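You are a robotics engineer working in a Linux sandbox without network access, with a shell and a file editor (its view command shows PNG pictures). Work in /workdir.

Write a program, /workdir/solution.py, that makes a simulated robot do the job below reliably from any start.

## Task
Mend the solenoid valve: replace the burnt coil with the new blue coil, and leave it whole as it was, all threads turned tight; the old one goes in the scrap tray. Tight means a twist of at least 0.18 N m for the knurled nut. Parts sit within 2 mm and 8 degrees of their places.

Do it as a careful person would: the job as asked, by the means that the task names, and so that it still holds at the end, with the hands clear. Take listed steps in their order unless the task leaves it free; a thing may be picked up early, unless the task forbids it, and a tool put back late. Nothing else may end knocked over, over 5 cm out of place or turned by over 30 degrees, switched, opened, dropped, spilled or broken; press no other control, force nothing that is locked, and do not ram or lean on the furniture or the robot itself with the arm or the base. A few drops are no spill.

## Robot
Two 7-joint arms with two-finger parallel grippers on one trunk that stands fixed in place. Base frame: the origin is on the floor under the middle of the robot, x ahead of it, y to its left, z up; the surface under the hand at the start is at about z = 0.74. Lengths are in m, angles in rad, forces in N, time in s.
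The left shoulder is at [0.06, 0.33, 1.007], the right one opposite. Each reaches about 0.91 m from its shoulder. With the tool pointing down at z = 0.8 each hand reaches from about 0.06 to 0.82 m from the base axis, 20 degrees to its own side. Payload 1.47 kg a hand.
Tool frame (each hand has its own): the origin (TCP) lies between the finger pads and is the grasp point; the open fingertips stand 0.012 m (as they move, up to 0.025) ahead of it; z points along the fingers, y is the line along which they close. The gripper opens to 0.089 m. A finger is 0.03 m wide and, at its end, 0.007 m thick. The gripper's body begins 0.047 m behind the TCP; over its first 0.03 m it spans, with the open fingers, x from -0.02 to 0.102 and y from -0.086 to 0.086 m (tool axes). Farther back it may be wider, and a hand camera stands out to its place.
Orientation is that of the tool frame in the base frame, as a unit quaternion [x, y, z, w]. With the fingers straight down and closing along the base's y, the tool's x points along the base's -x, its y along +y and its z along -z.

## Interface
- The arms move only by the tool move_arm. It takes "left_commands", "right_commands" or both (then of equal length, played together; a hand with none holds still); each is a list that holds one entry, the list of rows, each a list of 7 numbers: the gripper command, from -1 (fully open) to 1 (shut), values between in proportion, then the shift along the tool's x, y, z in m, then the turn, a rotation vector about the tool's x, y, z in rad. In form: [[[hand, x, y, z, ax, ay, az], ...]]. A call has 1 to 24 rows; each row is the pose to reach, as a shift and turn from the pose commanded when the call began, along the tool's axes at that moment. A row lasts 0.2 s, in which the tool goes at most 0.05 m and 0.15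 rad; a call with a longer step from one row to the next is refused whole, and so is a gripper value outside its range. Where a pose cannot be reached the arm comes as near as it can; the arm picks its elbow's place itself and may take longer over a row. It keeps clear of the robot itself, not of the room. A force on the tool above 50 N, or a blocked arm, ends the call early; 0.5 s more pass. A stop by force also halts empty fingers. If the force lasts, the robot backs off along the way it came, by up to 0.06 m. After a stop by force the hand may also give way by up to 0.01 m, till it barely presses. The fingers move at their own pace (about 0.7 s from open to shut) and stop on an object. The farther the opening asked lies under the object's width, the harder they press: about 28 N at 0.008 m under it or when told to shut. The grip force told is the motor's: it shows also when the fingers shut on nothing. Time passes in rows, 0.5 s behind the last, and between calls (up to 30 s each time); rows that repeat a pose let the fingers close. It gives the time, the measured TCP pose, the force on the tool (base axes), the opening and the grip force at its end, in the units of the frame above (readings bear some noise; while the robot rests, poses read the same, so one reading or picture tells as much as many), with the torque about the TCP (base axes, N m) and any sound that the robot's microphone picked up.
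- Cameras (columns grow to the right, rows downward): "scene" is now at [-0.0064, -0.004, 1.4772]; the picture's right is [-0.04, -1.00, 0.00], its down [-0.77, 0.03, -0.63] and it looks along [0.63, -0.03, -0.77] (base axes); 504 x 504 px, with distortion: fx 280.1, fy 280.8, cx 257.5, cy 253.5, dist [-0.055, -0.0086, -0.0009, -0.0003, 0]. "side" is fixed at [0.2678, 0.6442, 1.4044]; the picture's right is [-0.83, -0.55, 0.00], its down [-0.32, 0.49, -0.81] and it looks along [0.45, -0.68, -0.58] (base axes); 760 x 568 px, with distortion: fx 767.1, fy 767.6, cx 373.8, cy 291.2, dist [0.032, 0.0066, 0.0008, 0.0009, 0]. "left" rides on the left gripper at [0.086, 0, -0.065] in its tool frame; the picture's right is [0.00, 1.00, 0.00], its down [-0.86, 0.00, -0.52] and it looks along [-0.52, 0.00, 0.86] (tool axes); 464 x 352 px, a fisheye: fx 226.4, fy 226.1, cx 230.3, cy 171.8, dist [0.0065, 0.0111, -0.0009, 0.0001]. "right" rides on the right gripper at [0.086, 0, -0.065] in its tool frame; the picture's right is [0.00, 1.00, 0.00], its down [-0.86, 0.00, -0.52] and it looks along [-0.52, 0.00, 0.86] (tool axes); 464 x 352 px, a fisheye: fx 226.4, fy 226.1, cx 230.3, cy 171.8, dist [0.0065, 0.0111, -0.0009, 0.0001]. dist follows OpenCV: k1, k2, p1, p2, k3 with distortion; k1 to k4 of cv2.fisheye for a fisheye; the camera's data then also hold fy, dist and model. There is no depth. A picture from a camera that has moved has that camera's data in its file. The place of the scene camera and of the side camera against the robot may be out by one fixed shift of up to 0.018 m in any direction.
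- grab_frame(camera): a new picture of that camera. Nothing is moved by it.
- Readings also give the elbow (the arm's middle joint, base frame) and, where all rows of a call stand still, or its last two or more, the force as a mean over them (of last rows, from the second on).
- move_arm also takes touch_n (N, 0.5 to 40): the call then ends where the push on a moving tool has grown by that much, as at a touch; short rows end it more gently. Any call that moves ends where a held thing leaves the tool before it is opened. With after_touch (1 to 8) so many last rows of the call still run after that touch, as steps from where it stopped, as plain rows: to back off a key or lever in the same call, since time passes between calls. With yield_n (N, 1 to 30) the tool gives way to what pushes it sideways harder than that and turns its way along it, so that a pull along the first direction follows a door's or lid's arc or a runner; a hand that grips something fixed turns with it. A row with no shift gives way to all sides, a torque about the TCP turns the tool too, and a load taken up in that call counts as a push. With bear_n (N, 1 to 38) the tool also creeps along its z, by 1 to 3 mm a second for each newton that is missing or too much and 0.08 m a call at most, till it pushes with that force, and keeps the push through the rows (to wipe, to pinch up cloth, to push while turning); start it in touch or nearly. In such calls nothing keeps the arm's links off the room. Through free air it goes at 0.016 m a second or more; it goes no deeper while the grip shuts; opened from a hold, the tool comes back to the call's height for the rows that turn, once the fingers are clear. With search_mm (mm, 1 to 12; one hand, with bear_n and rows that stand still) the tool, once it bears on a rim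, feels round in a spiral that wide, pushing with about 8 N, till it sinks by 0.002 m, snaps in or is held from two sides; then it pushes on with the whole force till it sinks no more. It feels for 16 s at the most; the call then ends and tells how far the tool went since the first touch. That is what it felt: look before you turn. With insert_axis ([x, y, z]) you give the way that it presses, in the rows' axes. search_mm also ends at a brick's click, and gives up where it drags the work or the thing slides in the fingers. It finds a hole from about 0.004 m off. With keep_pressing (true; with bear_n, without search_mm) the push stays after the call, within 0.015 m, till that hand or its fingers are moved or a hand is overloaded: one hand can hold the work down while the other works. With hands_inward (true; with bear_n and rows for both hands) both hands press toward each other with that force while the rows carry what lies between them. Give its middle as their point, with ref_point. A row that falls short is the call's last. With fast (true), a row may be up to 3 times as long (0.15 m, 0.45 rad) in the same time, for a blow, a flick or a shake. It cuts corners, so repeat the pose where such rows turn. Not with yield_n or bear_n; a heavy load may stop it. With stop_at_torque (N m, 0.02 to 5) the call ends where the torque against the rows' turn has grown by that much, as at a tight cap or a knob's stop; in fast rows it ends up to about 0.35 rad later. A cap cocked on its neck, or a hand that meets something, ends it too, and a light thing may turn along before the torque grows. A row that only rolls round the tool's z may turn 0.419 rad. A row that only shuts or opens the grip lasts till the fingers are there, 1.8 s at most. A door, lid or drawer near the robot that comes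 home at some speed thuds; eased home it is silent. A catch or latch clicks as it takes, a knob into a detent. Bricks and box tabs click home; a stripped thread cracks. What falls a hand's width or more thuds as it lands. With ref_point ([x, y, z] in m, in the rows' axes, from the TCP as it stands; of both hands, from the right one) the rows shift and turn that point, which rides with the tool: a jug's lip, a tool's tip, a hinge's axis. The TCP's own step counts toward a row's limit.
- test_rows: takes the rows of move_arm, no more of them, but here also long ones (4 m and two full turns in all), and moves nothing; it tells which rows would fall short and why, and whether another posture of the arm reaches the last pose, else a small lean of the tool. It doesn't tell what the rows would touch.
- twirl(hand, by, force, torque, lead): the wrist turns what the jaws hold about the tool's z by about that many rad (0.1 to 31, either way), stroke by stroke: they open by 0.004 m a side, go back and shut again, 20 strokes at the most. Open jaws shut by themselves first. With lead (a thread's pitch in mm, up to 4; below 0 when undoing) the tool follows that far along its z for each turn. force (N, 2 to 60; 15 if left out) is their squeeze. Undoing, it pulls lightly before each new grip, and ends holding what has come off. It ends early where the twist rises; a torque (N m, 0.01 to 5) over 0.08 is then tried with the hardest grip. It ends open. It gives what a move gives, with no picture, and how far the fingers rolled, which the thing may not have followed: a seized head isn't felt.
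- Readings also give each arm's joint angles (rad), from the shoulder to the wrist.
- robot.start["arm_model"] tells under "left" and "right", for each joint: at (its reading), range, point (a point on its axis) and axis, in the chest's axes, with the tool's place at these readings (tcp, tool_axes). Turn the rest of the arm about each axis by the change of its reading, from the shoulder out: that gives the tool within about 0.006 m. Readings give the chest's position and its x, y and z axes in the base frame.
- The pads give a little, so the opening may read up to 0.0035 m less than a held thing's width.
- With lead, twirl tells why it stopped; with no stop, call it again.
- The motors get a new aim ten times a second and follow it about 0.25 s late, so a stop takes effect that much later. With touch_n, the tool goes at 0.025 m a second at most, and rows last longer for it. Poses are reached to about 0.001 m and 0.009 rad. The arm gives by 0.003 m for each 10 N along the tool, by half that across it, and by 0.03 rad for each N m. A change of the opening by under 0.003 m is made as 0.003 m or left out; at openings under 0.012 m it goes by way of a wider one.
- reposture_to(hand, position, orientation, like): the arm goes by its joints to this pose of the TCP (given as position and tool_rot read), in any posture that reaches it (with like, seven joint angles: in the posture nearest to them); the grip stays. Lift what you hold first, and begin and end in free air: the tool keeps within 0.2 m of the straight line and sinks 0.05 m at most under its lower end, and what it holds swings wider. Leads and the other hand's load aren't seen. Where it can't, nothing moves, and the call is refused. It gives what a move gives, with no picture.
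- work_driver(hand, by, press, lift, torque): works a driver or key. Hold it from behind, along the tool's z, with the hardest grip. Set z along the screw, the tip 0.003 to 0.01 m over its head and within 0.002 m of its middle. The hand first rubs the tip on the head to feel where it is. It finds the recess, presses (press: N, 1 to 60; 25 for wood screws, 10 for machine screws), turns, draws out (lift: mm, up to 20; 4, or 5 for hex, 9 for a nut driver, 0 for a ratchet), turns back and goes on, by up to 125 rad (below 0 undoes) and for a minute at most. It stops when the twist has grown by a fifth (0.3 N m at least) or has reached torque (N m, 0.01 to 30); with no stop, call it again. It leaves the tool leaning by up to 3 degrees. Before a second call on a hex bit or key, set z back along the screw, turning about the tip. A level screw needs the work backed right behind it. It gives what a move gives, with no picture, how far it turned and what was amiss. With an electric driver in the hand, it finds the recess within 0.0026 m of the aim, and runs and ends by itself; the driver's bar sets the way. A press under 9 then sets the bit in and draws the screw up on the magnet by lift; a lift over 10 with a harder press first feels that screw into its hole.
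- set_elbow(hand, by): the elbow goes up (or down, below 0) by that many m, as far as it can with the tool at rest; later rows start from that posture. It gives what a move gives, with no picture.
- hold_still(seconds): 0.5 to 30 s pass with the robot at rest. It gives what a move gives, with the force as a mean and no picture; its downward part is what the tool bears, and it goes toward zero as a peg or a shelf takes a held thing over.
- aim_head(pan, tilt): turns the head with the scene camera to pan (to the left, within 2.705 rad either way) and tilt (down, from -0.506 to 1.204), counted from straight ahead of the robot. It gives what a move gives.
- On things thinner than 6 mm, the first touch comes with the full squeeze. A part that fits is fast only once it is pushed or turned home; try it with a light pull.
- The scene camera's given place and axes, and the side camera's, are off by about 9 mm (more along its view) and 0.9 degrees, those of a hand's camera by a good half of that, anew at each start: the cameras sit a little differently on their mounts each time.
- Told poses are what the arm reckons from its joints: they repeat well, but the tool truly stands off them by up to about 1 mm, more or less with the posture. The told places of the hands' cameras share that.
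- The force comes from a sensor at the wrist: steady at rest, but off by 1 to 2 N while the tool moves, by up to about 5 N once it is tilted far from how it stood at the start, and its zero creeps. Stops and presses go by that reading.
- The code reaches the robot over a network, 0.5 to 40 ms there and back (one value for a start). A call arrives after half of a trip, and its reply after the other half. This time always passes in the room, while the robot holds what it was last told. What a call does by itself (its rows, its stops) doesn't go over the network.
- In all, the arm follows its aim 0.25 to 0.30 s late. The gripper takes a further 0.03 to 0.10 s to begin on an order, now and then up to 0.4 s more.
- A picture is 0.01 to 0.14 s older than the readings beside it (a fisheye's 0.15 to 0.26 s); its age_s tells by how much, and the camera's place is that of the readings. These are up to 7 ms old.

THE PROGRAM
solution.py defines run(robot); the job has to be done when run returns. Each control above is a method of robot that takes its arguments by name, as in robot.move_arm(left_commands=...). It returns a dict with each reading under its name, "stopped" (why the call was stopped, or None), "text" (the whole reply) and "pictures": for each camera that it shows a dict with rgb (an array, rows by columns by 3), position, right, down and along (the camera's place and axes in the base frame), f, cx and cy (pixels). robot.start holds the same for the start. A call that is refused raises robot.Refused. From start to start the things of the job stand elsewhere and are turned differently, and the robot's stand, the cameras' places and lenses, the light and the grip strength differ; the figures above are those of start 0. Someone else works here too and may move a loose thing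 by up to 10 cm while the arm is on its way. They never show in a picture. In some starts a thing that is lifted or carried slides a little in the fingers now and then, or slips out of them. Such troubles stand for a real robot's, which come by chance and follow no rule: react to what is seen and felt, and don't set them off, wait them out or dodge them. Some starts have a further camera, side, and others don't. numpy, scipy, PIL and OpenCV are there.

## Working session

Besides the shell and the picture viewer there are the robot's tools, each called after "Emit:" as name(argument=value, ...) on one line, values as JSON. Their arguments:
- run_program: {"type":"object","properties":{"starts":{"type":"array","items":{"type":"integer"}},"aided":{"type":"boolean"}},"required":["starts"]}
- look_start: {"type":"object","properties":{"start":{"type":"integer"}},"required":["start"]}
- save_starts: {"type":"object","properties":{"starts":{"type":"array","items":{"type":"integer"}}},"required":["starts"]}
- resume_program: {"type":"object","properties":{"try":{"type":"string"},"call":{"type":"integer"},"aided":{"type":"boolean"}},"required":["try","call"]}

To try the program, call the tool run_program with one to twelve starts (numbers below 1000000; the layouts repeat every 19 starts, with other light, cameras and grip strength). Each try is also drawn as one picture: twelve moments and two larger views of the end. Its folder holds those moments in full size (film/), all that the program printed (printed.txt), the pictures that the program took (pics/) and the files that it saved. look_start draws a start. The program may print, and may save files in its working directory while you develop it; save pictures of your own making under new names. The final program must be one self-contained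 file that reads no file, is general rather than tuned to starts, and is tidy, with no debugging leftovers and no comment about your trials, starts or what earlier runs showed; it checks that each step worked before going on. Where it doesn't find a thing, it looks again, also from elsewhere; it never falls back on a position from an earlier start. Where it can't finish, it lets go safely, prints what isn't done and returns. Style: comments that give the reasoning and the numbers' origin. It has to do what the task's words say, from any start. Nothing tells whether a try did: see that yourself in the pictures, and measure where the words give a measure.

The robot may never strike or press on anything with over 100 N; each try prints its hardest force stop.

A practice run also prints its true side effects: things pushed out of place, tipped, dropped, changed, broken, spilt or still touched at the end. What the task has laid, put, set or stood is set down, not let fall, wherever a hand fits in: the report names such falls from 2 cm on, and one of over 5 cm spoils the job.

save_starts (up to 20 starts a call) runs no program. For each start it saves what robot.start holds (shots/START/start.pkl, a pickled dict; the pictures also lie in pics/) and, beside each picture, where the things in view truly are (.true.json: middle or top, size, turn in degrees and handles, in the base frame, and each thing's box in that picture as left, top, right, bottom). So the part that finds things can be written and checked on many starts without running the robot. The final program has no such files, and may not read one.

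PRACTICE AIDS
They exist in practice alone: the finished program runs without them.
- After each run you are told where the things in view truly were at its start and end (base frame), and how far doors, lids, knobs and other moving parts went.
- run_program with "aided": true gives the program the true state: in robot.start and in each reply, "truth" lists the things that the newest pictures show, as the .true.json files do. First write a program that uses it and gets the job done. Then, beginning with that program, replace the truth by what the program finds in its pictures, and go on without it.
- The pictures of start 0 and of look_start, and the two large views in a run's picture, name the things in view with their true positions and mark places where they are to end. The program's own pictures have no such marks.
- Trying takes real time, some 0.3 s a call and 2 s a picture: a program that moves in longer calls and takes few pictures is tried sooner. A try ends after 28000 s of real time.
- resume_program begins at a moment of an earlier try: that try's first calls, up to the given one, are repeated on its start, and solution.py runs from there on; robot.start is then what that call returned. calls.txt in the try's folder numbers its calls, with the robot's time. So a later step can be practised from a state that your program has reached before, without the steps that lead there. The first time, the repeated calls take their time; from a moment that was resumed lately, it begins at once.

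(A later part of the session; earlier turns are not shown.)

```bash
cd /workdir; awk '{printf "%d:%.1f%s ", $1, $2-p, ($4=="move_arm"?"":"["substr($4,1,4)"]"); p=$2}' runs/054_start3043/calls.txt | fold -w 4000; cat src/d_dev.py
```

```text
1:0.8 2:2.0[repo] 3:0.7 4:2.4[repo] 5:0.0[grab] 6:4.2 7:1.0 8:0.0[grab] 9:1.1 10:1.0 11:0.0[grab] 12:3.0 13:0.9 14:0.0[grab] 15:3.2 16:0.9 17:0.0[grab] 18:3.7 19:1.0 20:0.0[grab] 21:2.2 22:1.0 23:0.0[grab] 24:4.3 25:0.9 26:0.0[grab] 27:2.6 28:0.9 29:0.0[grab] 30:1.5 31:2.0 32:1.1 33:1.1 34:1.1 35:1.2 36:1.6 37:0.8 38:1.3 39:2.0 40:2.0[repo] 41:4.5 42:1.7 43:0.0[grab] 44:1.3 45:1.0 46:0.0[grab] 47:3.0 48:0.9 49:0.0[grab] 50:3.2 51:1.0 52:0.0[grab] 53:3.6 54:1.0 55:0.0[grab] 56:2.2 57:1.0 58:0.0[grab] 59:4.3 60:0.9 61:0.0[grab] 62:2.5 63:0.9 64:0.0[grab] 65:2.7 66:1.6[repo] 67:0.0[grab] 68:0.0[grab] 69:3.7 70:0.9 71:0.0[grab] 72:2.9 73:1.2 74:0.9 75:0.0[grab] 76:1.0 77:1.1 78:1.1 79:1.2 80:1.1 81:1.4 82:1.1 83:1.1 84:1.2 85:1.1 86:1.7 87:1.0 88:1.3 89:1.1 90:1.9 91:1.0 92:1.3 93:1.1 94:2.1 95:0.9 96:1.3 97:1.2 98:2.1 99:1.0 100:1.3 101:1.1 102:2.1 103:0.9 104:1.4 105:1.1 106:1.7 107:0.9 108:1.4 109:1.1 110:2.1 111:0.9 112:1.3 113:1.2 114:1.9 115:0.9 116:1.3 117:1.2 118:2.2 119:1.0 120:1.3 121:1.1 122:2.1 123:1.1 124:1.5 125:1.1 126:1.9 127:0.9 128:1.4 129:1.1 130:2.0 131:0.9 132:1.4 133:1.1 134:1.9 135:1.0 136:1.3 137:1.1 138:1.9 139:1.0 140:1.3 141:1.1 142:2.1 143:0.9 144:1.4 145:1.1 146:1.9 147:0.9 148:1.5 149:1.1 150:1.9 151:0.9 152:1.4 153:1.1 154:1.9 155:0.9 156:1.4 157:1.1 158:2.1 159:0.9 160:1.3 161:1.1 162:2.0 163:0.9 164:1.3 165:1.2 166:2.2 167:0.9 168:1.3 169:1.2 170:1.9 171:0.9 172:1.3 173:1.2 174:2.1 175:0.9 176:1.3 177:1.1 178:2.0 179:0.9 180:1.3 181:1.1 182:2.7 183:1.0 184:1.3 185:1.1 186:2.1 187:1.0 188:1.3 189:1.1 190:2.1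 191:0.9 192:1.3 193:1.1 194:0.8 195:1.1 196:3.3 197:2.5 198:2.0 199:1.7 200:2.3 201:0.9 202:1.0 203:0.0[grab] 204:0.7 205:1.1 206:1.2 207:1.1 208:1.1 209:1.4 210:1.2 211:1.1 212:1.1 213:1.2 214:1.7 215:0.9 216:1.3 217:1.2 218:1.9 219:0.9 220:1.3 221:1.2 222:1.9 223:0.9 224:1.4 225:1.1 226:1.9 227:0.9 228:1.4 229:1.1 230:1.9 231:0.9 232:1.4 233:1.1 234:1.9 235:0.9 236:1.4 237:1.1 238:2.1 239:0.9 240:1.3 241:1.2 242:1.9 243:0.9 244:2.1 245:1.1 246:2.0 247:0.9 248:1.4 249:1.1 250:2.4 251:1.7 252:1.4 253:1.1 254:1.9 255:1.0 256:1.3 257:1.1 258:2.1 259:1.1 260:1.3 261:1.2 262:1.9 263:0.9 264:1.4 265:1.1 266:1.9 267:0.9 268:1.4 269:1.1 270:1.9 271:1.1 272:1.5 273:1.1 274:1.9 275:1.0 276:1.3 277:1.1 278:2.0 279:0.9 280:1.3 281:1.1 282:2.0 283:0.9 284:1.3 285:1.1 286:2.0 287:0.9 288:1.3 289:1.2 290:2.1 291:0.9 292:1.3 293:1.2 294:1.9 295:0.9 296:1.3 297:1.2 298:1.9 299:0.9 300:1.3 301:1.2 302:1.9 303:0.9 304:1.4 305:1.1 306:1.9 307:0.9 308:1.3 309:1.2 310:1.9 311:0.9 312:1.4 313:1.1 314:1.7 315:0.9 316:1.4 317:1.1 318:1.7 319:1.0 320:1.3 321:1.1 322:0.7 323:1.1 324:3.4 325:2.5 326:1.7 327:1.6 328:2.5 329:0.9 330:1.1 331:1.2 332:1.1 333:1.5 334:1.1 335:0.8 336:1.3 337:3.0 338:2.5 339:1.0 340:1.7 341:3.9 342:1.0 343:1.1 344:1.1 345:1.1 346:1.2 347:1.6 348:1.1 349:1.1 350:1.1 351:1.2 352:0.7 353:1.6 354:3.3 355:2.6 356:1.3 357:1.3 358:2.3 359:1.1[repo] 360:4.4 361:1.8 362:1.2 363:1.1 364:1.1 365:1.1 366:1.7 367:1.1 368:1.1 369:1.1 370:1.2 371:1.4 372:3.3 373:2.9 374:2.5 375:0.9 376:1.9 377:1.5 378:1.0 379:0.0[grab] 380:1.3 381:1.1[repo] 382:3.5 383:1.7 384:0.0[grab] 385:2.7 386:1.2 387:0.9 388:0.0[grab] 389:1.3 390:1.1 391:1.1 392:1.2 393:1.1 394:1.6 395:1.1 396:1.1 397:1.3 398:0.9 399:0.0[grab] 400:1.2 401:3.7 402:0.9 403:0.0[grab] 404:1.2 405:1.1 406:1.2 407:1.1 408:3.6 409:1.2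 410:1.9 411:0.9 412:0.9 413:0.0[grab] 414:3.2 415:0.9 416:0.0[grab] 417:2.0 418:1.0 419:0.9 420:0.0[grab] 421:1.3 422:1.1 423:1.6 424:1.1 425:1.1 426:1.3 427:0.9 428:0.0[grab] 429:1.1 430:3.2 431:0.9 432:0.0[grab] 433:1.2 434:1.1 435:1.1 436:1.2 437:1.7 438:1.0 439:1.3 440:0.9 441:0.9 442:0.0[grab] 443:2.5 444:1.0 445:0.0[grab] 446:4.3 447:1.0 448:0.9 449:0.0[grab] 450:1.3 451:1.1 452:1.2 453:1.1 454:1.1 455:1.5 456:1.2 457:1.1 458:1.2 459:1.0 460:0.0[grab] 461:1.2 462:2.9 463:0.9 464:0.0[grab] 465:1.2 466:1.2 467:1.1 468:1.1 469:1.6 470:1.3 471:1.7 472:0.9 473:1.0 474:0.0[grab] 475:3.8 476:0.9 477:0.0[grab] 478:1.6 479:1.0 480:0.
9 481:0.0[grab] 482:1.3 483:1.1 484:1.1 485:1.1 486:1.2 487:1.4 488:1.1 489:1.2 490:1.1 491:1.1 492:1.3 493:0.9 494:0.0[grab] 495:1.1 496:3.0 497:0.9 498:0.0[grab] 499:1.2 500:1.1 501:1.2 502:1.1 503:1.1 504:0.7 505:2.9 506:1.1 507:0.8 508:0.9 509:1.6 510:2.0 511:0.9 512:0.9 513:0.0[grab] 514:1.3 515:1.1 516:1.2 517:1.1 518:1.1 519:1.4 520:1.2 521:1.1 522:1.1 523:1.1 524:1.8 525:0.9 526:2.5 527:2.0 528:0.9 529:3.3 530:2.0 531:0.9 532:2.5 533:1.9 534:0.9 535:2.6 536:1.9 537:0.9 538:2.6 539:1.9 540:0.9 541:2.6 542:2.1 543:0.9 544:2.5 545:2.0 546:0.9 547:2.6 548:2.0 549:0.9 550:2.5 551:1.9 552:1.0 553:2.5 554:1.9 555:0.9 556:2.6 557:1.9 558:0.9 559:2.6 560:1.9 561:0.9 562:2.5 563:2.0 564:0.9 565:2.5 566:1.9 567:1.0 568:2.5 569:1.9 570:0.9 571:2.6 572:1.9 573:0.9 574:2.6 575:1.9 576:1.1 577:2.5 578:2.0 579:0.9 580:2.5 581:2.0 582:0.9 583:2.5 584:1.9 585:1.0 586:2.5 587:1.9 588:1.0 589:2.5 590:1.9 591:1.0 592:2.5 593:1.9 594:0.9 595:2.6 596:1.9 597:0.9 598:3.0 599:1.9 600:0.9 601:2.6 602:1.3 603:2.1 604:1.5 605:2.2[repo] 606:2.7 607:0.9 608:0.1[grab] 609:1.6 610:0.9 611:0.9 612:0.0[grab] 613:0.8 614:1.1 615:1.1 616:1.2 617:1.1 618:1.4 619:1.1 620:1.2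 621:1.1 622:1.1 623:1.3 624:0.9 625:0.0[grab] 626:1.2 627:2.9 628:0.9 629:0.0[grab] 630:1.2 631:1.1 632:1.1 633:1.1 634:1.1 635:0.8 636:2.9 637:1.1 638:0.7 639:1.0 640:1.6 641:1.9 642:0.9 643:1.0 644:0.0[grab] 645:1.3 646:1.1 647:1.1 648:1.2 649:1.1 650:1.4 651:1.1 652:1.2 653:1.1 654:1.1 655:1.8 656:0.9 657:2.9 658:2.1 659:0.9 660:2.5 661:2.1 662:0.9 663:2.6 664:2.0 665:0.9 666:2.5 667:2.0 668:0.9 669:2.5 670:2.1 671:1.0 672:2.5 673:1.9 674:0.9 675:2.6 676:2.1 677:0.9 678:2.9 679:1.9 680:1.0 681:2.5 682:1.9 683:0.9 684:2.6 685:1.9 686:0.9 687:2.6 688:1.9 689:0.9 690:2.9 691:2.0 692:0.9 693:2.5 694:1.9 695:1.0 696:2.9 697:1.9 698:1.0 699:2.5 700:2.1 701:0.9 702:2.5 703:2.0 704:0.9 705:2.5 706:2.1 707:0.9 708:2.5 709:2.1 710:1.0 711:2.9 712:2.1 713:0.9 714:2.5 715:1.9 716:1.0 717:2.5 718:1.9 719:1.0 720:2.5 721:2.1 722:0.9 723:2.5 724:2.0 725:1.1 726:2.5 727:1.9 728:1.0 729:2.5 730:1.9 731:1.0 732:2.8 733:1.7 734:2.1 735:2.1 736:0.9 737:0.9 738:0.0[grab] 739:0.8 740:1.1 741:1.2 742:1.1 743:1.1 744:1.4 745:1.2 746:1.1 747:1.1 748:1.1 749:2.0 750:1.7 751:0.7 752:0.7 753:0.8 754:0.7 755:0.7 756:0.7 757:1.0 758:1.3 759:0.9 760:2.1 761:1.5 762:0.9 763:1.0 764:0.0[grab] 765:1.3 766:1.1 767:1.1 768:1.2 769:1.1 770:1.4 771:1.1 772:1.2 773:1.1 774:1.1 775:2.0 776:0.9 777:0.7 778:0.7 779:0.8 780:0.7 781:0.7 782:0.7 783:0.8 784:0.7 785:0.7 786:0.7 787:0.8 788:0.7 789:0.7 790:0.7 791:0.8 792:0.7 793:0.7 794:0.8 795:0.7 796:0.7 797:0.7 798:0.8 799:0.7 800:0.7 801:0.7 802:0.8 803:0.7 804:0.7 805:0.7 806:0.8 807:0.7 808:0.7 809:0.7 810:0.8 811:0.7 812:0.7 813:0.8 814:0.7 815:0.7 816:0.7 817:0.8 818:0.7 819:0.7 820:0.7 821:0.9 822:0.7 823:0.7 824:0.9 825:2.8 826:0.9 827:0.7 828:0.8 829:0.7 830:0.7 831:0.7 832:0.8 833:0.7 834:0.7 835:0.7 836:0.8 837:0.7 838:0.7 839:0.8 840:0.7 841:0.7 842:0.7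 843:0.7 844:0.8 845:0.7 846:0.7 847:0.8 848:0.7 849:0.7 850:0.7 851:0.8 852:0.7 853:0.7 854:0.7 855:0.8 856:0.7 857:0.7 858:0.8 859:0.9 860:0.7 861:0.8 862:0.8 863:0.7 864:0.7 865:0.7 866:1.5 867:0.8 868:0.7 869:0.7 870:0.7 871:0.8 872:0.9 873:2.7 874:0.9 875:0.8 876:0.7 877:0.7 878:0.8 879:0.7 880:0.7 881:0.7 882:0.7 883:0.8 884:0.7 885:0.7 886:0.8 887:0.7 888:0.8 889:0.7 890:0.8 891:0.7 892:0.9 893:0.8 894:0.9 895:2.1 896:0.9 897:2.1 898:1.7 899:2.0[repo] 

# ===== development logging (not part of the final program)
import functools, pickle, traceback, time
_F = open('dev.txt', 'w', buffering=1)
_state = dict(depth=0, truth={}, n=0, clock=0)
np.set_printoptions(precision=4, suppress=True, linewidth=250)
_KEY = {'nut': 'knurled nut', 'bridge': 'clamp bridge', 'seal ring': 'ring', 'burnt coil': 'burnt coil', 'new coil': 'blue coil'}
def _s(x):
    if isinstance(x, Arm): return x.side[0].upper()
    if isinstance(x, Thing): return x.name
    if isinstance(x, (Shot, dict)): return type(x).__name__
    if isinstance(x, (list, tuple)): return '(' + ' '.join(map(_s, x[:6])) + ')'
    if isinstance(x, np.ndarray): return str(x.ravel()[:6])
    if isinstance(x, (float, np.floating)): return '%.4f' % x
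    if callable(x): return 'fn'
    return str(x)
def _log(*a): print(' ' * _state['depth'] + ' '.join(map(str, a)), file=_F)
def _trace(cls, name, after=None):
    f = getattr(cls, name)
    @functools.wraps(f)
    def g(self, *a, **k):
        _log(f"[{_state['n']} t{_state['clock']:.0f}]", name, *map(_s, a), *[f'{x}={_s(y)}' for x, y in k.items()])
        _state['depth'] += 1
        try:
            r = f(self, *a, **k)
            if r is not None or after: _log('->', _s(r) if r is not None else '', after(self, *a) if after else '')
            return r
        except (Mishap, Stuck) as e:
            if not hasattr(e, 'told'): _log('!!', type(e).__name__, e); e.told = 1
            raise
        finally: _state['depth'] -= 1
    setattr(cls, name, g)
def _true(thing):
    c = [x for x in _state['truth'] or [] if _KEY[thing.name] in x['name']]
    if not c: return None
    x = min(c, key=lambda x: np.linalg.norm(np.array(x['centre']) - thing.points().mean(0)))
    coil = 'coil' in thing.name
    yaw = np.radians(x['yaw'] - 90 * coil)
    return np.array(x['centre']) - thing.part.points[:, 2].max() / 2 * UP - coil * 0.0065 * heading(yaw), yaw, x.get('tilt'), x['centre']
def _err(thing):
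    t = _true(thing)
    me = f'{thing.name} {thing.foot} yaw {thing.yaw / DEGREE:.0f} lean {np.degrees(np.arccos(np.clip(thing.axes[2, 2], -1, 1))):.0f}'
    return me + (f' ERR {np.round((thing.foot - t[0]) * 1000, 1)} dyaw {wrap(thing.yaw - t[1]) / DEGREE:.0f} TRUE {t[3]} tilt {t[2]}' if t else ' no truth')
for _n in 'survey learn_camera find_new_coil fetch take put_aside set_down fit remove_nut start_nut tighten remove scrap install install_nut back_off plan overview reach_for shift recover blobs find_slot'.split():
    _trace(Job, _n)
_trace(Job, 'find_tray', lambda j, *a: f"TRAY {j.tray[0]} {j.tray[1] / DEGREE:.0f} {[(x['centre'], x['yaw']) for x in _state['truth'] or [] if x['name'] == 'scrap tray'][:1]}")
_trace(Job, 'feel_height', lambda j, a: j.table)
_trace(Job, 'map_valve', lambda j, *a: (j.ring.shares, j.facing, [(a.side, a.stems[:, :2].ravel()) for a in j.arms]))
_trace(Job, 'locate', lambda j, t, *a: _err(t))
_trace(Job, 'search', lambda j, t, *a: 'FOUND ' + _err(t))
_trace(Job, 'check_seat', lambda j, a, t: 'SEAT ' + _err(t))
_trace(Arm, 'rise', lambda a, *r: f"{a.read('position')} F {a.read('ft_force')} q2 {a.read('joint angles')[2]}")
_look = Arm.look
def _l(self):
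    r = _look(self)
    if self.held and (t := _true(self.held)):
        _log(f"HELD {self.held.name} {np.round(self.offset * 1000, 1)} TRUE {np.round((t[0] - self.place) @ self.axes * 1000, 1)} dyaw {wrap(self.held.yaw - t[1]) / DEGREE:.0f} tilt {t[2]}")
    return r
Arm.look = _l
_attach = Arm.attach
def _at(self, thing):
    _attach(self, thing); _log(f"ATTACH {thing.name} {np.round(self.offset * 1000, 1)} yaw {thing.yaw / DEGREE:.0f} w {self.held_width} f {self.read('finger_force')}")
Arm.attach = _at
_refine, _search, _find_pose = Part.refine, Part.search, Part.find_pose
def _r(self, *a):
    r = _refine(self, *a); _state['q'] = r[0]; return r
def _se(self, *a):
    r = _search(self, *a); _state['s'] = r[0]; return r
_poses, _shots = [], []
def _pack(shot): return dict(lens=shot.lens, gain=(shot.rgb.sum((0, 1)) / shot.lens['rgb'].sum((0, 1))), position=shot.position, axes=shot.axes)
def _fp(self, shots, middle):
    t = time.time(); r = _find_pose(self, shots, middle)
    _log('pose', self.colour, 'pic', _state.get('pic'), middle, '-> %.2f' % r[0], r[1], 'up', r[2][:, 2], '%.1fs' % (time.time() - t))
    _poses.append(dict(colour=self.colour, n=_state.get('pic'), shots=list(map(_pack, shots)), middle=middle, result=r, truth=_state['truth']))
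    return r
Part.refine, Part.search, Part.find_pose = _r, _se, _fp
_measure = Part.measure
def _m(self, shot, *a, **k):
    r = _measure(self, shot, *a, **k)
    if _state.get('cal') is None:
        _log('m', self.colour + '*' * (self is UPTURNED_NUT), 'pic', _state.get('pic'), 'at', a[0], '-> %.2f %.2f' % (_state['s'], _state['q']), r and (f'{np.round((r.foot - a[0])[:2] * 1000, 1)} {wrap(r.yaw - a[1]) / DEGREE:.0f}'))
        _shots.append(dict(_pack(shot), colour=self.colour, n=_state.get('pic'), args=a, result=r and tuple(r[:2]), truth=_state['truth'], by=[f.name for f in traceback.extract_stack() if f.name not in ('g', '_m', '<genexpr>')][-2:]))
    return r
Part.measure = _m
_cal = Arm.calibrate
def _c(self, *a):
    _state['cal'] = 1
    r = _cal(self, *a); _state['cal'] = None
    _log('cal', len(a[0]), r); return r
Arm.calibrate = _c
class _Proxy:
    def __init__(s, robot): s._r = robot; s.start = robot.start; s.Refused = robot.Refused
    def __getattr__(s, name):
        def call(**k):
            _state['n'] += 1
            try: r = getattr(s._r, name)(**k)
            except s.Refused as e:
                _log('REFUSED', name, e); raise
            _state['clock'] = r.get('clock', _state['clock'])
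            if name == 'grab_frame': _state['truth'] = r.get('truth'); _state['pic'] = _state['n']
            side = 'left' if 'left_commands' in k else 'right'
            if r.get('stopped') and 'changed by as much' not in r['stopped']: _log('STOP', _state['n'], r['stopped'][:110], r.get(side + '_position'))
            if 'yield_n' in k or 'search_mm' in k: _log('SEARCH' if 'search_mm' in k else 'PRESS', _state['n'], r[side + '_position'], r[side + '_ft_force'])
            for line in r.get('text', '').split('\n'):
                if any(w in line for w in ('sound', 'heard', 'thud', 'crack', 'click', 'short')): _log('TEXT', _state['n'], line[:160])
            if name == 'move_arm' and any(f.name == 'tighten' for f in traceback.extract_stack()):
                print(_state['n'], r[side + '_joint angles'][6], r[side + '_ft_torque'][2], r[side + '_grip_width'], r[side + '_finger_force'], file=_T)
            return r
        return call
_T = open('torque.txt', 'w', buffering=1)
_attempt = Job.attempt
def _a(self, step):
    robot = self.robot
    _state['step'] = _state.get('step', -1) + 1
    if hasattr(self, 'new_coil') and not any(a.held for a in self.arms):
        def plain(o):
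            if isinstance(o, (Arm, Thing)): return (type(o).__name__, id(o), {k: plain(v) for k, v in o.__dict__.items() if k not in ('reading', 'robot')})
            if isinstance(o, Part): return ('Part', [k for k, v in globals().items() if v is o][0])
            if isinstance(o, list): return [plain(x) for x in o]
            if isinstance(o, np.ndarray) and o.size > 1000 and o.dtype == float: return o.astype(np.float16)
            return o
        pickle.dump(dict(step=_state['step'], state={k: plain(v) for k, v in self.__dict__.items() if k != 'robot'}), open(f"state_{_state['n']}.pkl", 'wb'))
    _log('STEP', _state['step'], 'at call', _state['n'])
    return _attempt(self, step)
Job.attempt = _a
def _load(path):
    saved, made = pickle.load(open(path, 'rb')), {}
    def full(o):
        if isinstance(o, list): return [full(x) for x in o]
        if isinstance(o, np.ndarray) and o.dtype == np.float16: return o.astype(float)
        if isinstance(o, tuple) and isinstance(o[0], str):
            if o[0] == 'Part': return globals()[o[1]]
            if o[1] not in made:
                made[o[1]] = x = object.__new__(globals()[o[0]]); x.__dict__.update({k: full(v) for k, v in o[2].items()})
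            return made[o[1]]
        return o
    return saved['step'], {k: full(v) for k, v in saved['state'].items()}
def _resume(path, last=99, extra=None):
    step, state = _load(path)
    def init(self, robot):
        self.__dict__.update(state)
        self.robot = robot
        reading = robot.hold_still(seconds=0.5)
        for a in self.arms: a.robot, a.reading = robot, reading; a.rebase()
    Job.__init__ = init
    steps = Job.steps
    Job.steps = lambda self: (extra(self) if extra else []) + steps(self)[step:last + 1]
    _state['step'] = step - 1
_tighten = Job.tighten
def _t(self, nut):
    def ny():
        self.robot.grab_frame(camera='scene'); t = _true(nut); return t and t[1] / DEGREE
    a = ny(); _tighten(self, nut); b = ny()
    _log('TIGHT turned', a is not None and b is not None and round(wrap((a - b) * DEGREE) / DEGREE))
Job.tighten = _t
_run = run
def run(robot):
    try: _run(_Proxy(robot))
    except Exception:
        _log(traceback.format_exc()); raise
    finally:
        pickle.dump(_shots, open('shots.pkl', 'wb')); pickle.dump(_poses, open('poses.pkl', 'wb'))
```

```bash
cd /workdir; cat > solution.py <<'E'
def run(robot):
    s = robot.start
    print('stopped:', s.get('stopped'))
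    print(s['text'][:1500])
    r = robot.hold_still(seconds=0.5)
    print({k: r[k] for k in ('left_position', 'left_ft_force', 'left_ft_torque', 'left_grip_width', 'left_finger_force')})
    robot.grab_frame(camera='left')
    robot.grab_frame(camera='scene')
E
```

```text
(no output)
```

Emit:
resume_program(try="054_start3043", call=733)

```text
start 3043: the program ran to its end; ended at 1042 s after 3 calls; force stops 1, the hardest at 50 N; side effects: valve bridge is still touched; picture: runs/055_start3043/film.png
truly, at the start (base frame, m): grey coil middle [0.57, 0.101, 0.801], turned -90.0 degrees; blue coil middle [0.447, 0.031, 0.761], turned 175.0 degrees; clamp bridge middle [0.577, 0.065, 0.838], turned -90.0 degrees; knurled nut middle [0.577, 0.101, 0.84], turned -90.0 degrees; knurled nut middle [0.577, 0.029, 0.84], turned -90.0 degrees; burnt coil middle [0.57, 0.029, 0.801], turned -90.0 degrees; scrap tray inside top [0.581, -0.215, 0.744], turned -97.0 degrees; scrap tray middle [0.581, -0.215, 0.755], turned -97.0 degrees; ribbed parts board middle [0.577, 0.295, 0.75], turned -90.0 degrees
truly, at the end (base frame, m): grey coil middle [0.571, 0.101, 0.801], turned -91.0 degrees; blue coil middle [0.57, 0.03, 0.801], turned -90.0 degrees; clamp bridge middle [0.577, 0.065, 0.838], turned -91.0 degrees; knurled nut middle [0.577, 0.101, 0.84], turned 116.0 degrees; knurled nut middle [0.577, 0.029, 0.84], turned -5.0 degrees; burnt coil middle [0.577, -0.219, 0.765], turned -105.0 degrees; scrap tray inside top [0.581, -0.215, 0.744], turned -97.0 degrees; ribbed parts board middle [0.577, 0.295, 0.75], turned -90.0 degrees; valve leaflet middle [0.805, -0.019, 0.873], turned -102.0 degrees; scrap tray middle [0.581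, -0.215, 0.755], turned -97.0 degrees
stopped: None
clock: 1041.4
left_position: [0.5803, 0.101, 0.8576]
left_tool_rot: [-0.427, 0.904, -0.004, 0.004]
left_ft_force: [-1.5, 0.4, 5.0]
left_ft_torque: [0.14, 0.05, 0.0]
left_grip_width: 0.0344
left_finger_force: 0.8
left_joint angles: [0.075, 0.466, 0.391, 1.785, -0.216, 0.922, -1.702]
left_elbow: [0.2331, 0.297, 1.2471]
right_position: [0.4494, -0.3498, 1.0596]
right_tool_rot: [0.725, 0.689, -0.001, -0.001]
right_ft_force: [0.4, -0.1, 0.1]
right_ft_torque: [0.01, 0.06, -0.01]
right_grip_width: 0.0459
right_finger_force: 0.1
right_joint angles: [-0.04, -0.3, -0.01, 2.082, -0.002, 1.361, -1.569]
right_elbow: [0.023, -0.329, 1.3021]
left joints allow a turn about the tool's z of: [1.745, -5.411]
chest position: [-0.0004, 0.0001, 1.0072]
chest axes: [[1.0, 0.0, 0.0001], [0.0, 1.0, 0.0], [-0.0001, 0.0, 1.0]]
head pan, tilt: [-0.073, 1.049]
stops so far: 1, the hardest at 50 N
{'left_position': [0.5803, 0.101, 0.8576], 'left_ft_force': [-1.5, 0.3, 5.0], 'left_ft_torque': [0.17, 0.05, 0.01], 'left_grip_width': 0.0344, 'left_finger_force': 0.7}
```

Emit:
resume_program(try="054_start3043", call=732)

```text
start 3043: the program ran to its end; ended at 1041 s after 3 calls; force stops 1, the hardest at 50 N; side effects: valve nut0 is still touched; picture: runs/056_start3043/film.png
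truly, at the start (base frame, m): grey coil middle [0.57, 0.101, 0.801], turned -90.0 degrees; blue coil middle [0.447, 0.031, 0.761], turned 175.0 degrees; clamp bridge middle [0.577, 0.065, 0.838], turned -90.0 degrees; knurled nut middle [0.577, 0.101, 0.84], turned -90.0 degrees; knurled nut middle [0.577, 0.029, 0.84], turned -90.0 degrees; burnt coil middle [0.57, 0.029, 0.801], turned -90.0 degrees; scrap tray inside top [0.581, -0.215, 0.744], turned -97.0 degrees; scrap tray middle [0.581, -0.215, 0.755], turned -97.0 degrees; ribbed parts board middle [0.577, 0.295, 0.75], turned -90.0 degrees
truly, at the end (base frame, m): grey coil middle [0.571, 0.101, 0.801], turned -91.0 degrees; blue coil middle [0.57, 0.03, 0.801], turned -90.0 degrees; clamp bridge middle [0.577, 0.065, 0.838], turned -91.0 degrees; knurled nut middle [0.577, 0.101, 0.84], turned 116.0 degrees; knurled nut middle [0.577, 0.029, 0.84], turned -5.0 degrees; burnt coil middle [0.577, -0.219, 0.765], turned -105.0 degrees; scrap tray inside top [0.581, -0.215, 0.744], turned -97.0 degrees; ribbed parts board middle [0.577, 0.295, 0.75], turned -90.0 degrees; valve leaflet middle [0.805, -0.019, 0.873], turned -102.0 degrees; scrap tray middle [0.581, -0.215, 0.755], turned -97.0 degrees
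stopped: stopped in row 10 (left hand): the force on the tool passed its limit at 50 N (the readings are from after the stop); the commanded pose is now the measured one
clock: 1039.7
left_position: [0.5787, 0.1019, 0.8589]
left_tool_rot: [-0.426, 0.905, 0.004, -0.003]
left_ft_force: [-7.1, 4.0, 8.7]
left_ft_torque: [0.06, 0.1, 0.04]
left_grip_width: 0.028
left_finger_force: 27.7
left_joint angles: [0.077, 0.471, 0.391, 1.77, -0.215, 0.953, -1.707]
left_elbow: [0.2341, 0.297, 1.2461]
right_position: [0.4492, -0.3497, 1.0598]
right_tool_rot: [0.725, 0.689, 0.0, 0.0]
right_ft_force: [0.4, -0.1, 0.2]
right_ft_torque: [0.01, 0.06, -0.01]
right_grip_width: 0.0459
right_finger_force: 0.1
right_joint angles: [-0.04, -0.302, -0.01, 2.082, -0.002, 1.361, -1.569]
right_elbow: [0.023, -0.329, 1.3021]
left joints allow a turn about the tool's z of: [1.745, -5.411]
chest position: [-0.0006, 0.0002, 1.0072]
chest axes: [[1.0, 0.0, 0.0003], [0.0, 1.0, -0.0001], [-0.0003, 0.0001, 1.0]]
head pan, tilt: [-0.073, 1.049]
stops so far: 1, the hardest at 50 N
stopped in row 10 (left hand): the force on the tool passed its limit at 50 N (the readings are from after the stop); the commanded pose is now the measured one
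{'left_position': [0.5787, 0.1019, 0.8589], 'left_ft_force': [-7.7, 3.8, 9.5], 'left_ft_torque': [0.13, 0.08, 0.02], 'left_grip_width': 0.028, 'left_finger_force': 27.3}
```

Emit:
resume_program(try="054_start3043", call=731)

```text
start 3043: the program ran to its end; ended at 1038 s after 3 calls; force stops 0; side effects: valve nut0 is still touched; picture: runs/057_start3043/film.png
truly, at the start (base frame, m): grey coil middle [0.57, 0.101, 0.801], turned -90.0 degrees; blue coil middle [0.447, 0.031, 0.761], turned 175.0 degrees; clamp bridge middle [0.577, 0.065, 0.838], turned -90.0 degrees; knurled nut middle [0.577, 0.101, 0.84], turned -90.0 degrees; knurled nut middle [0.577, 0.029, 0.84], turned -90.0 degrees; burnt coil middle [0.57, 0.029, 0.801], turned -90.0 degrees; scrap tray inside top [0.581, -0.215, 0.744], turned -97.0 degrees; scrap tray middle [0.581, -0.215, 0.755], turned -97.0 degrees; ribbed parts board middle [0.577, 0.295, 0.75], turned -90.0 degrees
truly, at the end (base frame, m): grey coil middle [0.57, 0.101, 0.801], turned -90.0 degrees; blue coil middle [0.57, 0.03, 0.801], turned -89.0 degrees; clamp bridge middle [0.577, 0.065, 0.838], turned -90.0 degrees; knurled nut middle [0.577, 0.101, 0.84], turned 62.0 degrees; knurled nut middle [0.577, 0.029, 0.84], turned -10.0 degrees; burnt coil middle [0.577, -0.219, 0.765], turned -105.0 degrees; scrap tray inside top [0.581, -0.215, 0.744], turned -97.0 degrees; ribbed parts board middle [0.577, 0.295, 0.75], turned -90.0 degrees; valve leaflet middle [0.805, -0.019, 0.873], turned -102.0 degrees; scrap tray middle [0.581, -0.215, 0.755], turned -97.0 degrees
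stopped: None
clock: 1036.9
left_position: [0.5777, 0.1015, 0.8604]
left_tool_rot: [0.907, -0.42, -0.001, 0.002]
left_ft_force: [-1.3, -1.0, 0.4]
left_mean force: [-0.96, -0.47, 0.56]
left_ft_torque: [0.05, -0.06, 0.04]
left_grip_width: 0.028
left_finger_force: 28.3
left_joint angles: [0.274, 0.436, 0.159, 1.784, -0.077, 0.93, -0.401]
left_elbow: [0.2219, 0.2761, 1.2509]
right_position: [0.4496, -0.3499, 1.0597]
right_tool_rot: [0.725, 0.689, -0.001, -0.001]
right_ft_force: [0.3, -0.2, 0.1]
right_mean force: [0.29, -0.17, 0.14]
right_ft_torque: [0.02, 0.04, -0.01]
right_grip_width: 0.0459
right_finger_force: 0.1
right_joint angles: [-0.04, -0.3, -0.01, 2.082, -0.002, 1.361, -1.569]
right_elbow: [0.023, -0.329, 1.302]
left joints allow a turn about the tool's z of: [3.142, -4.014]
chest position: [-0.0003, 0.0001, 1.0072]
chest axes: [[1.0, 0.0, 0.0], [0.0, 1.0, 0.0], [0.0, 0.0, 1.0]]
head pan, tilt: [-0.073, 1.049]
{'left_position': [0.5777, 0.1015, 0.8604], 'left_ft_force': [-1.9, -1.0, 0.6], 'left_ft_torque': [0.01, -0.09, 0.03], 'left_grip_width': 0.028, 'left_finger_force': 27.5}
```

```bash
cd /workdir; cp old/final_054.py solution.py; ls runs/056_start3043/pics | tail -5;  ls runs/057_start3043/pics | tail -4; grep -n "PITCH\|NUT_SEAT\|STUD_TOP =\|^NUT = \|^BRIDGE = " -A0 src/a_vision.py src/c_bench.py; grep -n "^NUT = " -B6 -A32 src/a_vision.py; grep -n "def nut_yaw" -A14 src/c_bench.py; grep -n "def feel_height" -A28 src/c_bench.py
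```

```text
795_left.json
795_left.png
796_scene.json
796_scene.png
794_left.json
794_left.png
795_scene.json
795_scene.png
src/a_vision.py:30:STUD_TOP = 0.100
src/a_vision.py:31:PITCH = 0.00125  # an M8 thread
--
src/a_vision.py:400:NUT = Part('brass', [rim(0.0135, 0.016), rim(-0.0046, 0.016)],
--
src/a_vision.py:412:NUT_SEAT = BRIDGE_SEAT + BRIDGE.face
src/a_vision.py:413:NUT_TOP = NUT_SEAT + NUT.face
--
src/c_bench.py:293:        self.nuts = [Thing('nut', NUT, shares, NUT_SEAT) for shares in np.eye(2)]
394-    by_the_handle = [((0, y, 0.016), (1, 0, 0), 0.014) for y in (0, -0.01, 0.01)]
395-    across_the_plate = [((x, 0, 0.0025), (0, 1, 0), 0.034) for x in (0, -0.035, 0.035)]
396-    return Part('red', edges, solids, period=PI, tips=0.008, grips=by_the_handle + across_the_plate, palest=0.4)
397-
398-
399-# A nut stands on a narrow collar under its knurl. The rubber ring is pinched lightly, so that it stays round.
400:NUT = Part('brass', [rim(0.0135, 0.016), rim(-0.0046, 0.016)],
401-           [cylinder(0.0135, (0.004, 0.016)), cylinder(0.0088, (0, 0.004))],
402-           period=0, tips=0.003, grips=[((0, 0, 0.010), None, 0.028), ((0, 0, 0.008), (0, 0, 1), 0.016)])
403-UPTURNED_NUT = Part('brass', [rim(-0.0046, 0.016), rim(0.0088, 0.016), rim(0.0135, 0.012)], NUT.solids,
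404-                    period=0, tips=NUT.tips, grips=NUT.grips)
405-RING = Part('green', [rim(0.0135, 0.005, 0.004), rim(-0.007, 0.005)], [cylinder(0.0135, (0, 0.005))],
406-            period=0, tips=0.0008, grips=[((0, 0, 0.0025), None, 0.028)], shut=0.0255)
407-BRIDGE, NEW_COIL, OLD_COIL = bridge(), coil('blue'), coil('brown')
408-
409-# The stack on a stem, from the body up.
410-RING_SEAT = BODY_TOP + NEW_COIL.face
411-BRIDGE_SEAT = RING_SEAT + RING.face
412-NUT_SEAT = BRIDGE_SEAT + BRIDGE.face
413-NUT_TOP = NUT_SEAT + NUT.face
414-
415-
416-def find_nuts(shot, z):
417-    """The tops, at height z, of two brass patches a stem gap apart with red between them.
418-
419-    A top has 6 square cm, and from aside the knurl adds up to as much. The leaflet's drawings
420-    of the valve are smaller than life, so they do not pass.
421-    """
422-    patches = [place for place, area, _ in shot.patches('brass', z, 0.0002) if area < 0.0015]
423-    for k, a in enumerate(patches):
424-        for b in patches[:k]:
425-            between = np.linspace(a, b, 21)[None, 7:14]
426-            if abs(apart(a, b) - STEM_GAP) < 0.012 and shot.matches(shot.sample(between), 'red').mean() > 0.5:
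427-                return np.array(sorted([a, b], key=lambda place: place[1]))
428-    return None
255:    def nut_yaw(self, arm):
256-        """The hand's yaw at a nut: the fingers close across the line of the stems."""
257-        line, place = direction(arm.stems[1] - arm.stems[0]), arm.stems.mean(0)
258-        return arm.unwound(place, min((line, line + PI), key=lambda yaw: arm.awkwardness(place, yaw)))
259-
260-    def feel_height(self, arm):
261-        """Touches the top of a nut, which gives the table's height as this arm reckons it."""
262-        opening = NUT.width / 2
263-        place = at_height(min(arm.stems, key=arm.stretch), self.table + NUT_TOP + fingertips(opening) + 0.02)
264-        arm.grip(opening)
265-        self.travel(arm, place, self.nut_yaw(arm))
266-        arm.settle(place, arm.yaw)
267-        if not arm.rise(-0.04, 3):
268-            raise Mishap('the nut is not where it was seen')
269-        self.table = arm.place[2] - fingertips(opening) - NUT_TOP
260:    def feel_height(self, arm):
261-        """Touches the top of a nut, which gives the table's height as this arm reckons it."""
262-        opening = NUT.width / 2
263-        place = at_height(min(arm.stems, key=arm.stretch), self.table + NUT_TOP + fingertips(opening) + 0.02)
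264-        arm.grip(opening)
265-        self.travel(arm, place, self.nut_yaw(arm))
266-        arm.settle(place, arm.yaw)
267-        if not arm.rise(-0.04, 3):
268-            raise Mishap('the nut is not where it was seen')
269-        self.table = arm.place[2] - fingertips(opening) - NUT_TOP
270-        arm.move(place)
271-        arm.grip(WIDEST)
272-
273-    def map_valve(self, arm, shots):
274-        """Tells the burnt coil, and the way that the connectors point, by where it is brownest."""
275-        def warmth(stem, yaw, distance, z):  # log(red / blue) of a strip, in the shots that face it
276-            strip = box([distance], np.linspace(-0.005, 0.005, 5), [z])
277-            points = at_height(stem, self.table + BODY_TOP) + strip @ spin(yaw).T
278-            facing = [shot for shot in shots if (shot.position - points[2]) @ heading(yaw) > 0.03]
279-            rgb = np.vstack([shot.sample(points[None])[0] for shot in facing] or [np.ones((1, 3))])
280-            return np.median(np.log((rgb[:, 0] + 1) / (rgb[:, 2] + 1)))
281-
282-        line = direction(arm.stems[1] - arm.stems[0])
283-        sides = line - PI / 2, line + PI / 2
284-        walls = [sum(warmth(stem, yaw, 0.0195, 0.024) for yaw in sides) for stem in arm.stems]
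285-        if np.ptp(walls) < 0.15:  # grey has a warmth of 0, and brown by its ranges at least 0.11 on each side
286-            raise Mishap('neither coil looks burnt')
287-        burnt, sound = np.eye(2)[np.argsort(walls)[::-1]]
288-        self.facing = max(sides, key=lambda yaw: warmth(burnt @ arm.stems, yaw, 0.028, 0.019))
```

View /workdir/runs/056_start3043/pics/795_left.png

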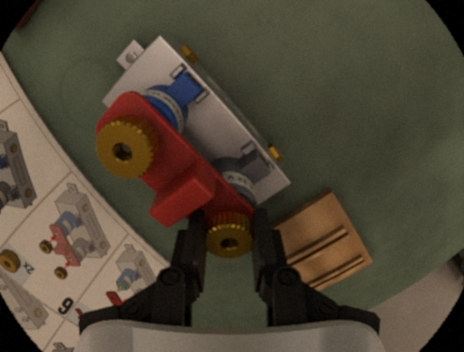

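View /workdir/runs/057_start3043/pics/794_left.png

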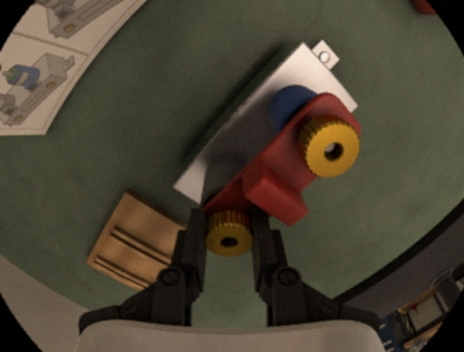

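```bash
cd /workdir; sed -n 20,40p src/a_vision.py; sed -n 375,397p src/a_vision.py; grep -h "STOP" runs/04[6-9]*/dev.txt runs/05[0-3]*/dev.txt 2>/dev/null | grep -v "touch\|torque\|twist" | cut -c1-150 | sort | uniq -c | sort -rn | head -20; for d in runs/050*; do grep -H "feel_height" -A3 $d/dev.txt | grep -- "->" | tail -2 | tr '\n' ' '; echo; done | head -3
```

```text
from scipy.spatial.transform import Rotation

PI = np.pi
DEGREE = PI / 180
UP = np.array([0.0, 0.0, 1.0])
ALL_ROUND = np.arange(24) * 15 * DEGREE

# These and the parts' sizes below were measured on the valve; heights count from the table.
STEM_GAP = 0.072
BODY_TOP = 0.040
STUD_TOP = 0.100
PITCH = 0.00125  # an M8 thread


class Mishap(Exception):
    """A step went wrong in a way that a new look and a new try may put right."""


class Stuck(Exception):
    """The job cannot go on."""

    edges = [rim(0.0184, 0.042), rim(-0.0074, 0.042),
             side((0.021, -0.008), (0.031, -0.008), 0.019, 0.017, 12),
             side((0.031, 0.008), (0.021, 0.008), 0.019, 0.017, 12),
             side((0.0325, -0.006), (0.0325, 0.006), 0.019, 0.017, 8)]
    solids = [cylinder(0.0195, (0, 0.042)), box((0.018, 0.0325), (-0.008, 0.008), (0.002, 0.019))]
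    round_the_wall = [((0, 0, z), None, 0.039) for z in (0.021, 0.031, 0.011)]
    by_the_ends = [((0, 0, 0.021), (0, 0, 1), 0.042)]
    return Part(colour, edges, solids, period=2 * PI, tips=0.024, grips=round_the_wall + by_the_ends)


def bridge():
    """Its plate is 112 by 34 mm; the handle hides the middle of the long sides. It is glossy: seen
    against the light, its log(red / green) falls to 0.2, which is 0.4 of the least for red."""
    half = [rim(-0.005, 0.005, x=STEM_GAP / 2),
            side((0.018, -0.017), (0.048, -0.017), 0.005, 0.005, 12),
            side((0.056, -0.009), (0.056, 0.009), 0.005, 0.005, 12),
            side((0.048, 0.017), (0.018, 0.017), 0.005, 0.005, 12)]
    edges = half + [rows * [-1, -1, 1, -1, -1, 1, 1] for rows in half]
    solids = [box((-0.056, 0.056), (-0.017, 0.017), (0, 0.005)), box((-0.007, 0.007), (-0.017, 0.017), (0.005, 0.023))]
    by_the_handle = [((0, y, 0.016), (1, 0, 0), 0.014) for y in (0, -0.01, 0.01)]
    across_the_plate = [((x, 0, 0.0025), (0, 1, 0), 0.034) for x in (0, -0.035, 0.035)]
    return Part('red', edges, solids, period=PI, tips=0.008, grips=by_the_handle + across_the_plate, palest=0.4)

      1  STOP 461 stopped in row 8 (right hand): the held thing left the tool; the commanded pose is now the measured one [0.5583, -0.0206, 0.8185]
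      1  STOP 1101 stopped in row 1 (left hand): the force on the tool passed its limit at 50 N (the readings are from after the  [0.6275, 0.128, 0.8578]
      1   STOP 761 stopped in row 9 (left hand): the held thing left the tool; the commanded pose is now the measured one [0.5599, 0.1482, 0.8815]
      1   STOP 621 stopped in row 7 (left hand): the held thing left the tool; the commanded pose is now the measured one [0.4917, 0.133, 0.8715]
      1    STOP 195 stopped in row 9 (left hand): the held thing left the tool; the commanded pose is now the measured one [0.4602, 0.2512, 0.8158]
      1     STOP 304 stopped in row 1 (left hand): the held thing left the tool; the commanded pose is now the measured one [0.6337, 0.1449, 0.8819]
      1     STOP 215 stopped in row 1 (left hand): the held thing left the tool; the commanded pose is now the measured one [0.6287, 0.1318, 0.8771]


grep: runs/050_start3015/dev.txt: No such file or directory
grep: runs/050_start3022/dev.txt: No such file or directory
grep: runs/050_start3023/dev.txt: No such file or directory
grep: runs/050_start3024/dev.txt: No such file or directory
```

```bash
cd /workdir; cat > solution.py <<'E'
import numpy as np
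def show(tag, r):
    print(tag, r['clock'], r['left_position'], 'F', r['left_ft_force'], 'Tz', r['left_ft_torque'][2], 'q', r['left_joint angles'], (r.get('stopped') or '')[:60])
def run(robot):
    show('start', robot.start)
    a = np.radians(80); dz = 0.00125 * 80 / 360
    r = robot.move_arm(left_commands=[[[1, 0, 0, dz * k / 10, 0, 0, a * k / 10] for k in range(1, 11)]], stop_at_torque=0.1)
    show('stroke', r)
    g = 1 - 2 * 0.034 / 0.089
    show('open', robot.move_arm(left_commands=[[[g, 0, 0, 0, 0, 0, 0]]]))
    show('up', robot.move_arm(left_commands=[[[g, 0, 0, -0.03, 0, 0, 0]]]))
    for rep in range(2):
        show('back', robot.move_arm(left_commands=[[[g, 0, 0, 0, 0, 0, -a * k / 4] for k in range(1, 5)]]))
        for k in range(10):
            show(k, robot.move_arm(left_commands=[[[g, 0, 0, 0, 0, 0, a / 10]]]))
    for rep in range(5):
        show('back', robot.move_arm(left_commands=[[[g, 0, 0, 0, 0, 0, -a * k / 4] for k in range(1, 5)]]))
        show('fore', robot.move_arm(left_commands=[[[g, 0, 0, 0, 0, 0, a * k / 10] for k in range(1, 11)]], stop_at_torque=0.1))
E
```

```text
(no output)
```

Emit:
resume_program(try="054_start3043", call=731)

```text
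start 3043: the program ran to its end; ended at 1080 s after 35 calls; force stops 0; side effects: none; picture: runs/058_start3043/film.png
truly, at the start (base frame, m): grey coil middle [0.57, 0.101, 0.801], turned -90.0 degrees; blue coil middle [0.447, 0.031, 0.761], turned 175.0 degrees; clamp bridge middle [0.577, 0.065, 0.838], turned -90.0 degrees; knurled nut middle [0.577, 0.101, 0.84], turned -90.0 degrees; knurled nut middle [0.577, 0.029, 0.84], turned -90.0 degrees; burnt coil middle [0.57, 0.029, 0.801], turned -90.0 degrees; scrap tray inside top [0.581, -0.215, 0.744], turned -97.0 degrees; scrap tray middle [0.581, -0.215, 0.755], turned -97.0 degrees; ribbed parts board middle [0.577, 0.295, 0.75], turned -90.0 degrees
truly, at the end (base frame, m): grey coil middle [0.57, 0.101, 0.801], turned -90.0 degrees; blue coil middle [0.57, 0.03, 0.801], turned -89.0 degrees; clamp bridge middle [0.577, 0.065, 0.838], turned -90.0 degrees; knurled nut middle [0.577, 0.101, 0.84], turned -18.0 degrees; knurled nut middle [0.577, 0.029, 0.84], turned -10.0 degrees; burnt coil middle [0.577, -0.219, 0.765], turned -105.0 degrees; scrap tray inside top [0.581, -0.215, 0.744], turned -97.0 degrees; ribbed parts board middle [0.577, 0.295, 0.75], turned -90.0 degrees; valve leaflet middle [0.805, -0.019, 0.873], turned -102.0 degrees; scrap tray middle [0.581, -0.215, 0.755], turned -97.0 degrees
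, 0.377, 1.751, -0.176, 1.007, -1.735] 
back 1051.0 [0.5782, 0.1016, 0.89] F [-0.6, -0.5, 0.2] Tz 0.01 q [0.269, 0.396, 0.168, 1.754, -0.07, 0.997, -0.407] 
0 1051.8 [0.5782, 0.1015, 0.8903] F [-0.7, -0.5, 0.1] Tz 0.0 q [0.25, 0.396, 0.188, 1.754, -0.082, 0.997, -0.541] 
1 1052.5 [0.578, 0.1012, 0.8904] F [-0.6, -0.1, 0.4] Tz 0.01 q [0.23, 0.398, 0.211, 1.754, -0.093, 0.998, -0.675] 
2 1053.2 [0.578, 0.1015, 0.8896] F [-0.7, 0.1, 0.1] Tz 0.01 q [0.213, 0.401, 0.232, 1.754, -0.101, 0.998, -0.808] 
3 1054.0 [0.5782, 0.1014, 0.8901] F [-0.5, -0.3, 0.0] Tz 0.02 q [0.194, 0.403, 0.255, 1.752, -0.113, 1.0, -0.944] 
4 1054.7 [0.5781, 0.1011, 0.8901] F [-0.6, -0.2, 0.3] Tz 0.02 q [0.176, 0.405, 0.276, 1.752, -0.124, 1.0, -1.072] 
5 1055.6 [0.5781, 0.1013, 0.8901] F [-0.4, -0.7, 0.3] Tz 0.02 q [0.157, 0.407, 0.297, 1.752, -0.134, 1.002, -1.206] 
6 1056.3 [0.5778, 0.1011, 0.8899] F [-0.7, 0.0, 0.1] Tz 0.01 q [0.14, 0.41, 0.319, 1.751, -0.145, 1.004, -1.337] 
7 1057.0 [0.5778, 0.1011, 0.8901] F [-0.8, -0.5, 0.5] Tz 0.02 q [0.12, 0.412, 0.342, 1.751, -0.157, 1.005, -1.473] 
8 1057.7 [0.5779, 0.1012, 0.89] F [-0.7, -0.6, 0.0] Tz 0.01 q [0.101, 0.415, 0.363, 1.751, -0.168, 1.005, -1.602] 
9 1058.5 [0.5779, 0.1014, 0.8901] F [0.0, -0.5, 0.3] Tz 0.01 q [0.082, 0.419, 0.386, 1.749, -0.18, 1.007, -1.738] 
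back 1059.9 [0.5779, 0.1016, 0.8899] F [-0.6, -0.1, 0.2] Tz 0.01 q [0.264, 0.396, 0.175, 1.752, -0.079, 0.998, -0.403] 
fore 1062.5 [0.5784, 0.1016, 0.8901] F [-1.1, -0.1, -0.1] Tz 0.02 q [0.077, 0.419, 0.393, 1.751, -0.185, 1.007, -1.731] 
back 1063.8 [0.5785, 0.1016, 0.8904] F [-1.0, -0.1, 0.3] Tz 0.02 q [0.255, 0.398, 0.182, 1.752, -0.079, 0.998, -0.401] 
fore 1067.1 [0.5775, 0.102, 0.8887] F [-0.9, 0.0, 0.1] Tz 0.02 q [0.072, 0.424, 0.398, 1.745, -0.188, 1.016, -1.726] 
back 1069.2 [0.5777, 0.1017, 0.8891] F [-0.7, -0.4, 0.1] Tz 0.01 q [0.248, 0.398, 0.19, 1.756, -0.08, 0.995, -0.405] 
fore 1071.7 [0.5781, 0.1009, 0.8896] F [-0.5, -0.3, 0.1] Tz 0.02 q [0.101, 0.417, 0.365, 1.749, -0.171, 1.005, -1.737] 
back 1073.0 [0.5786, 0.1009, 0.8902] F [-0.5, 0.0, 0.4] Tz 0.01 q [0.278, 0.396, 0.159, 1.751, -0.066, 0.997, -0.412] 
fore 1075.7 [0.5786, 0.1011, 0.8897] F [-1.0, -0.4, 0.3] Tz 0.01 q [0.091, 0.422, 0.377, 1.742, -0.178, 1.014, -1.742] 
back 1077.0 [0.5786, 0.1013, 0.89] F [-0.6, -0.3, 0.5] Tz 0.02 q [0.269, 0.4, 0.166, 1.747, -0.07, 1.002, -0.408] 
fore 1079.5 [0.5786, 0.1014, 0.8898] F [-0.2, -0.3, 0.6] Tz 0.02 q [0.084, 0.419, 0.384, 1.749, -0.182, 1.007, -1.731]
```

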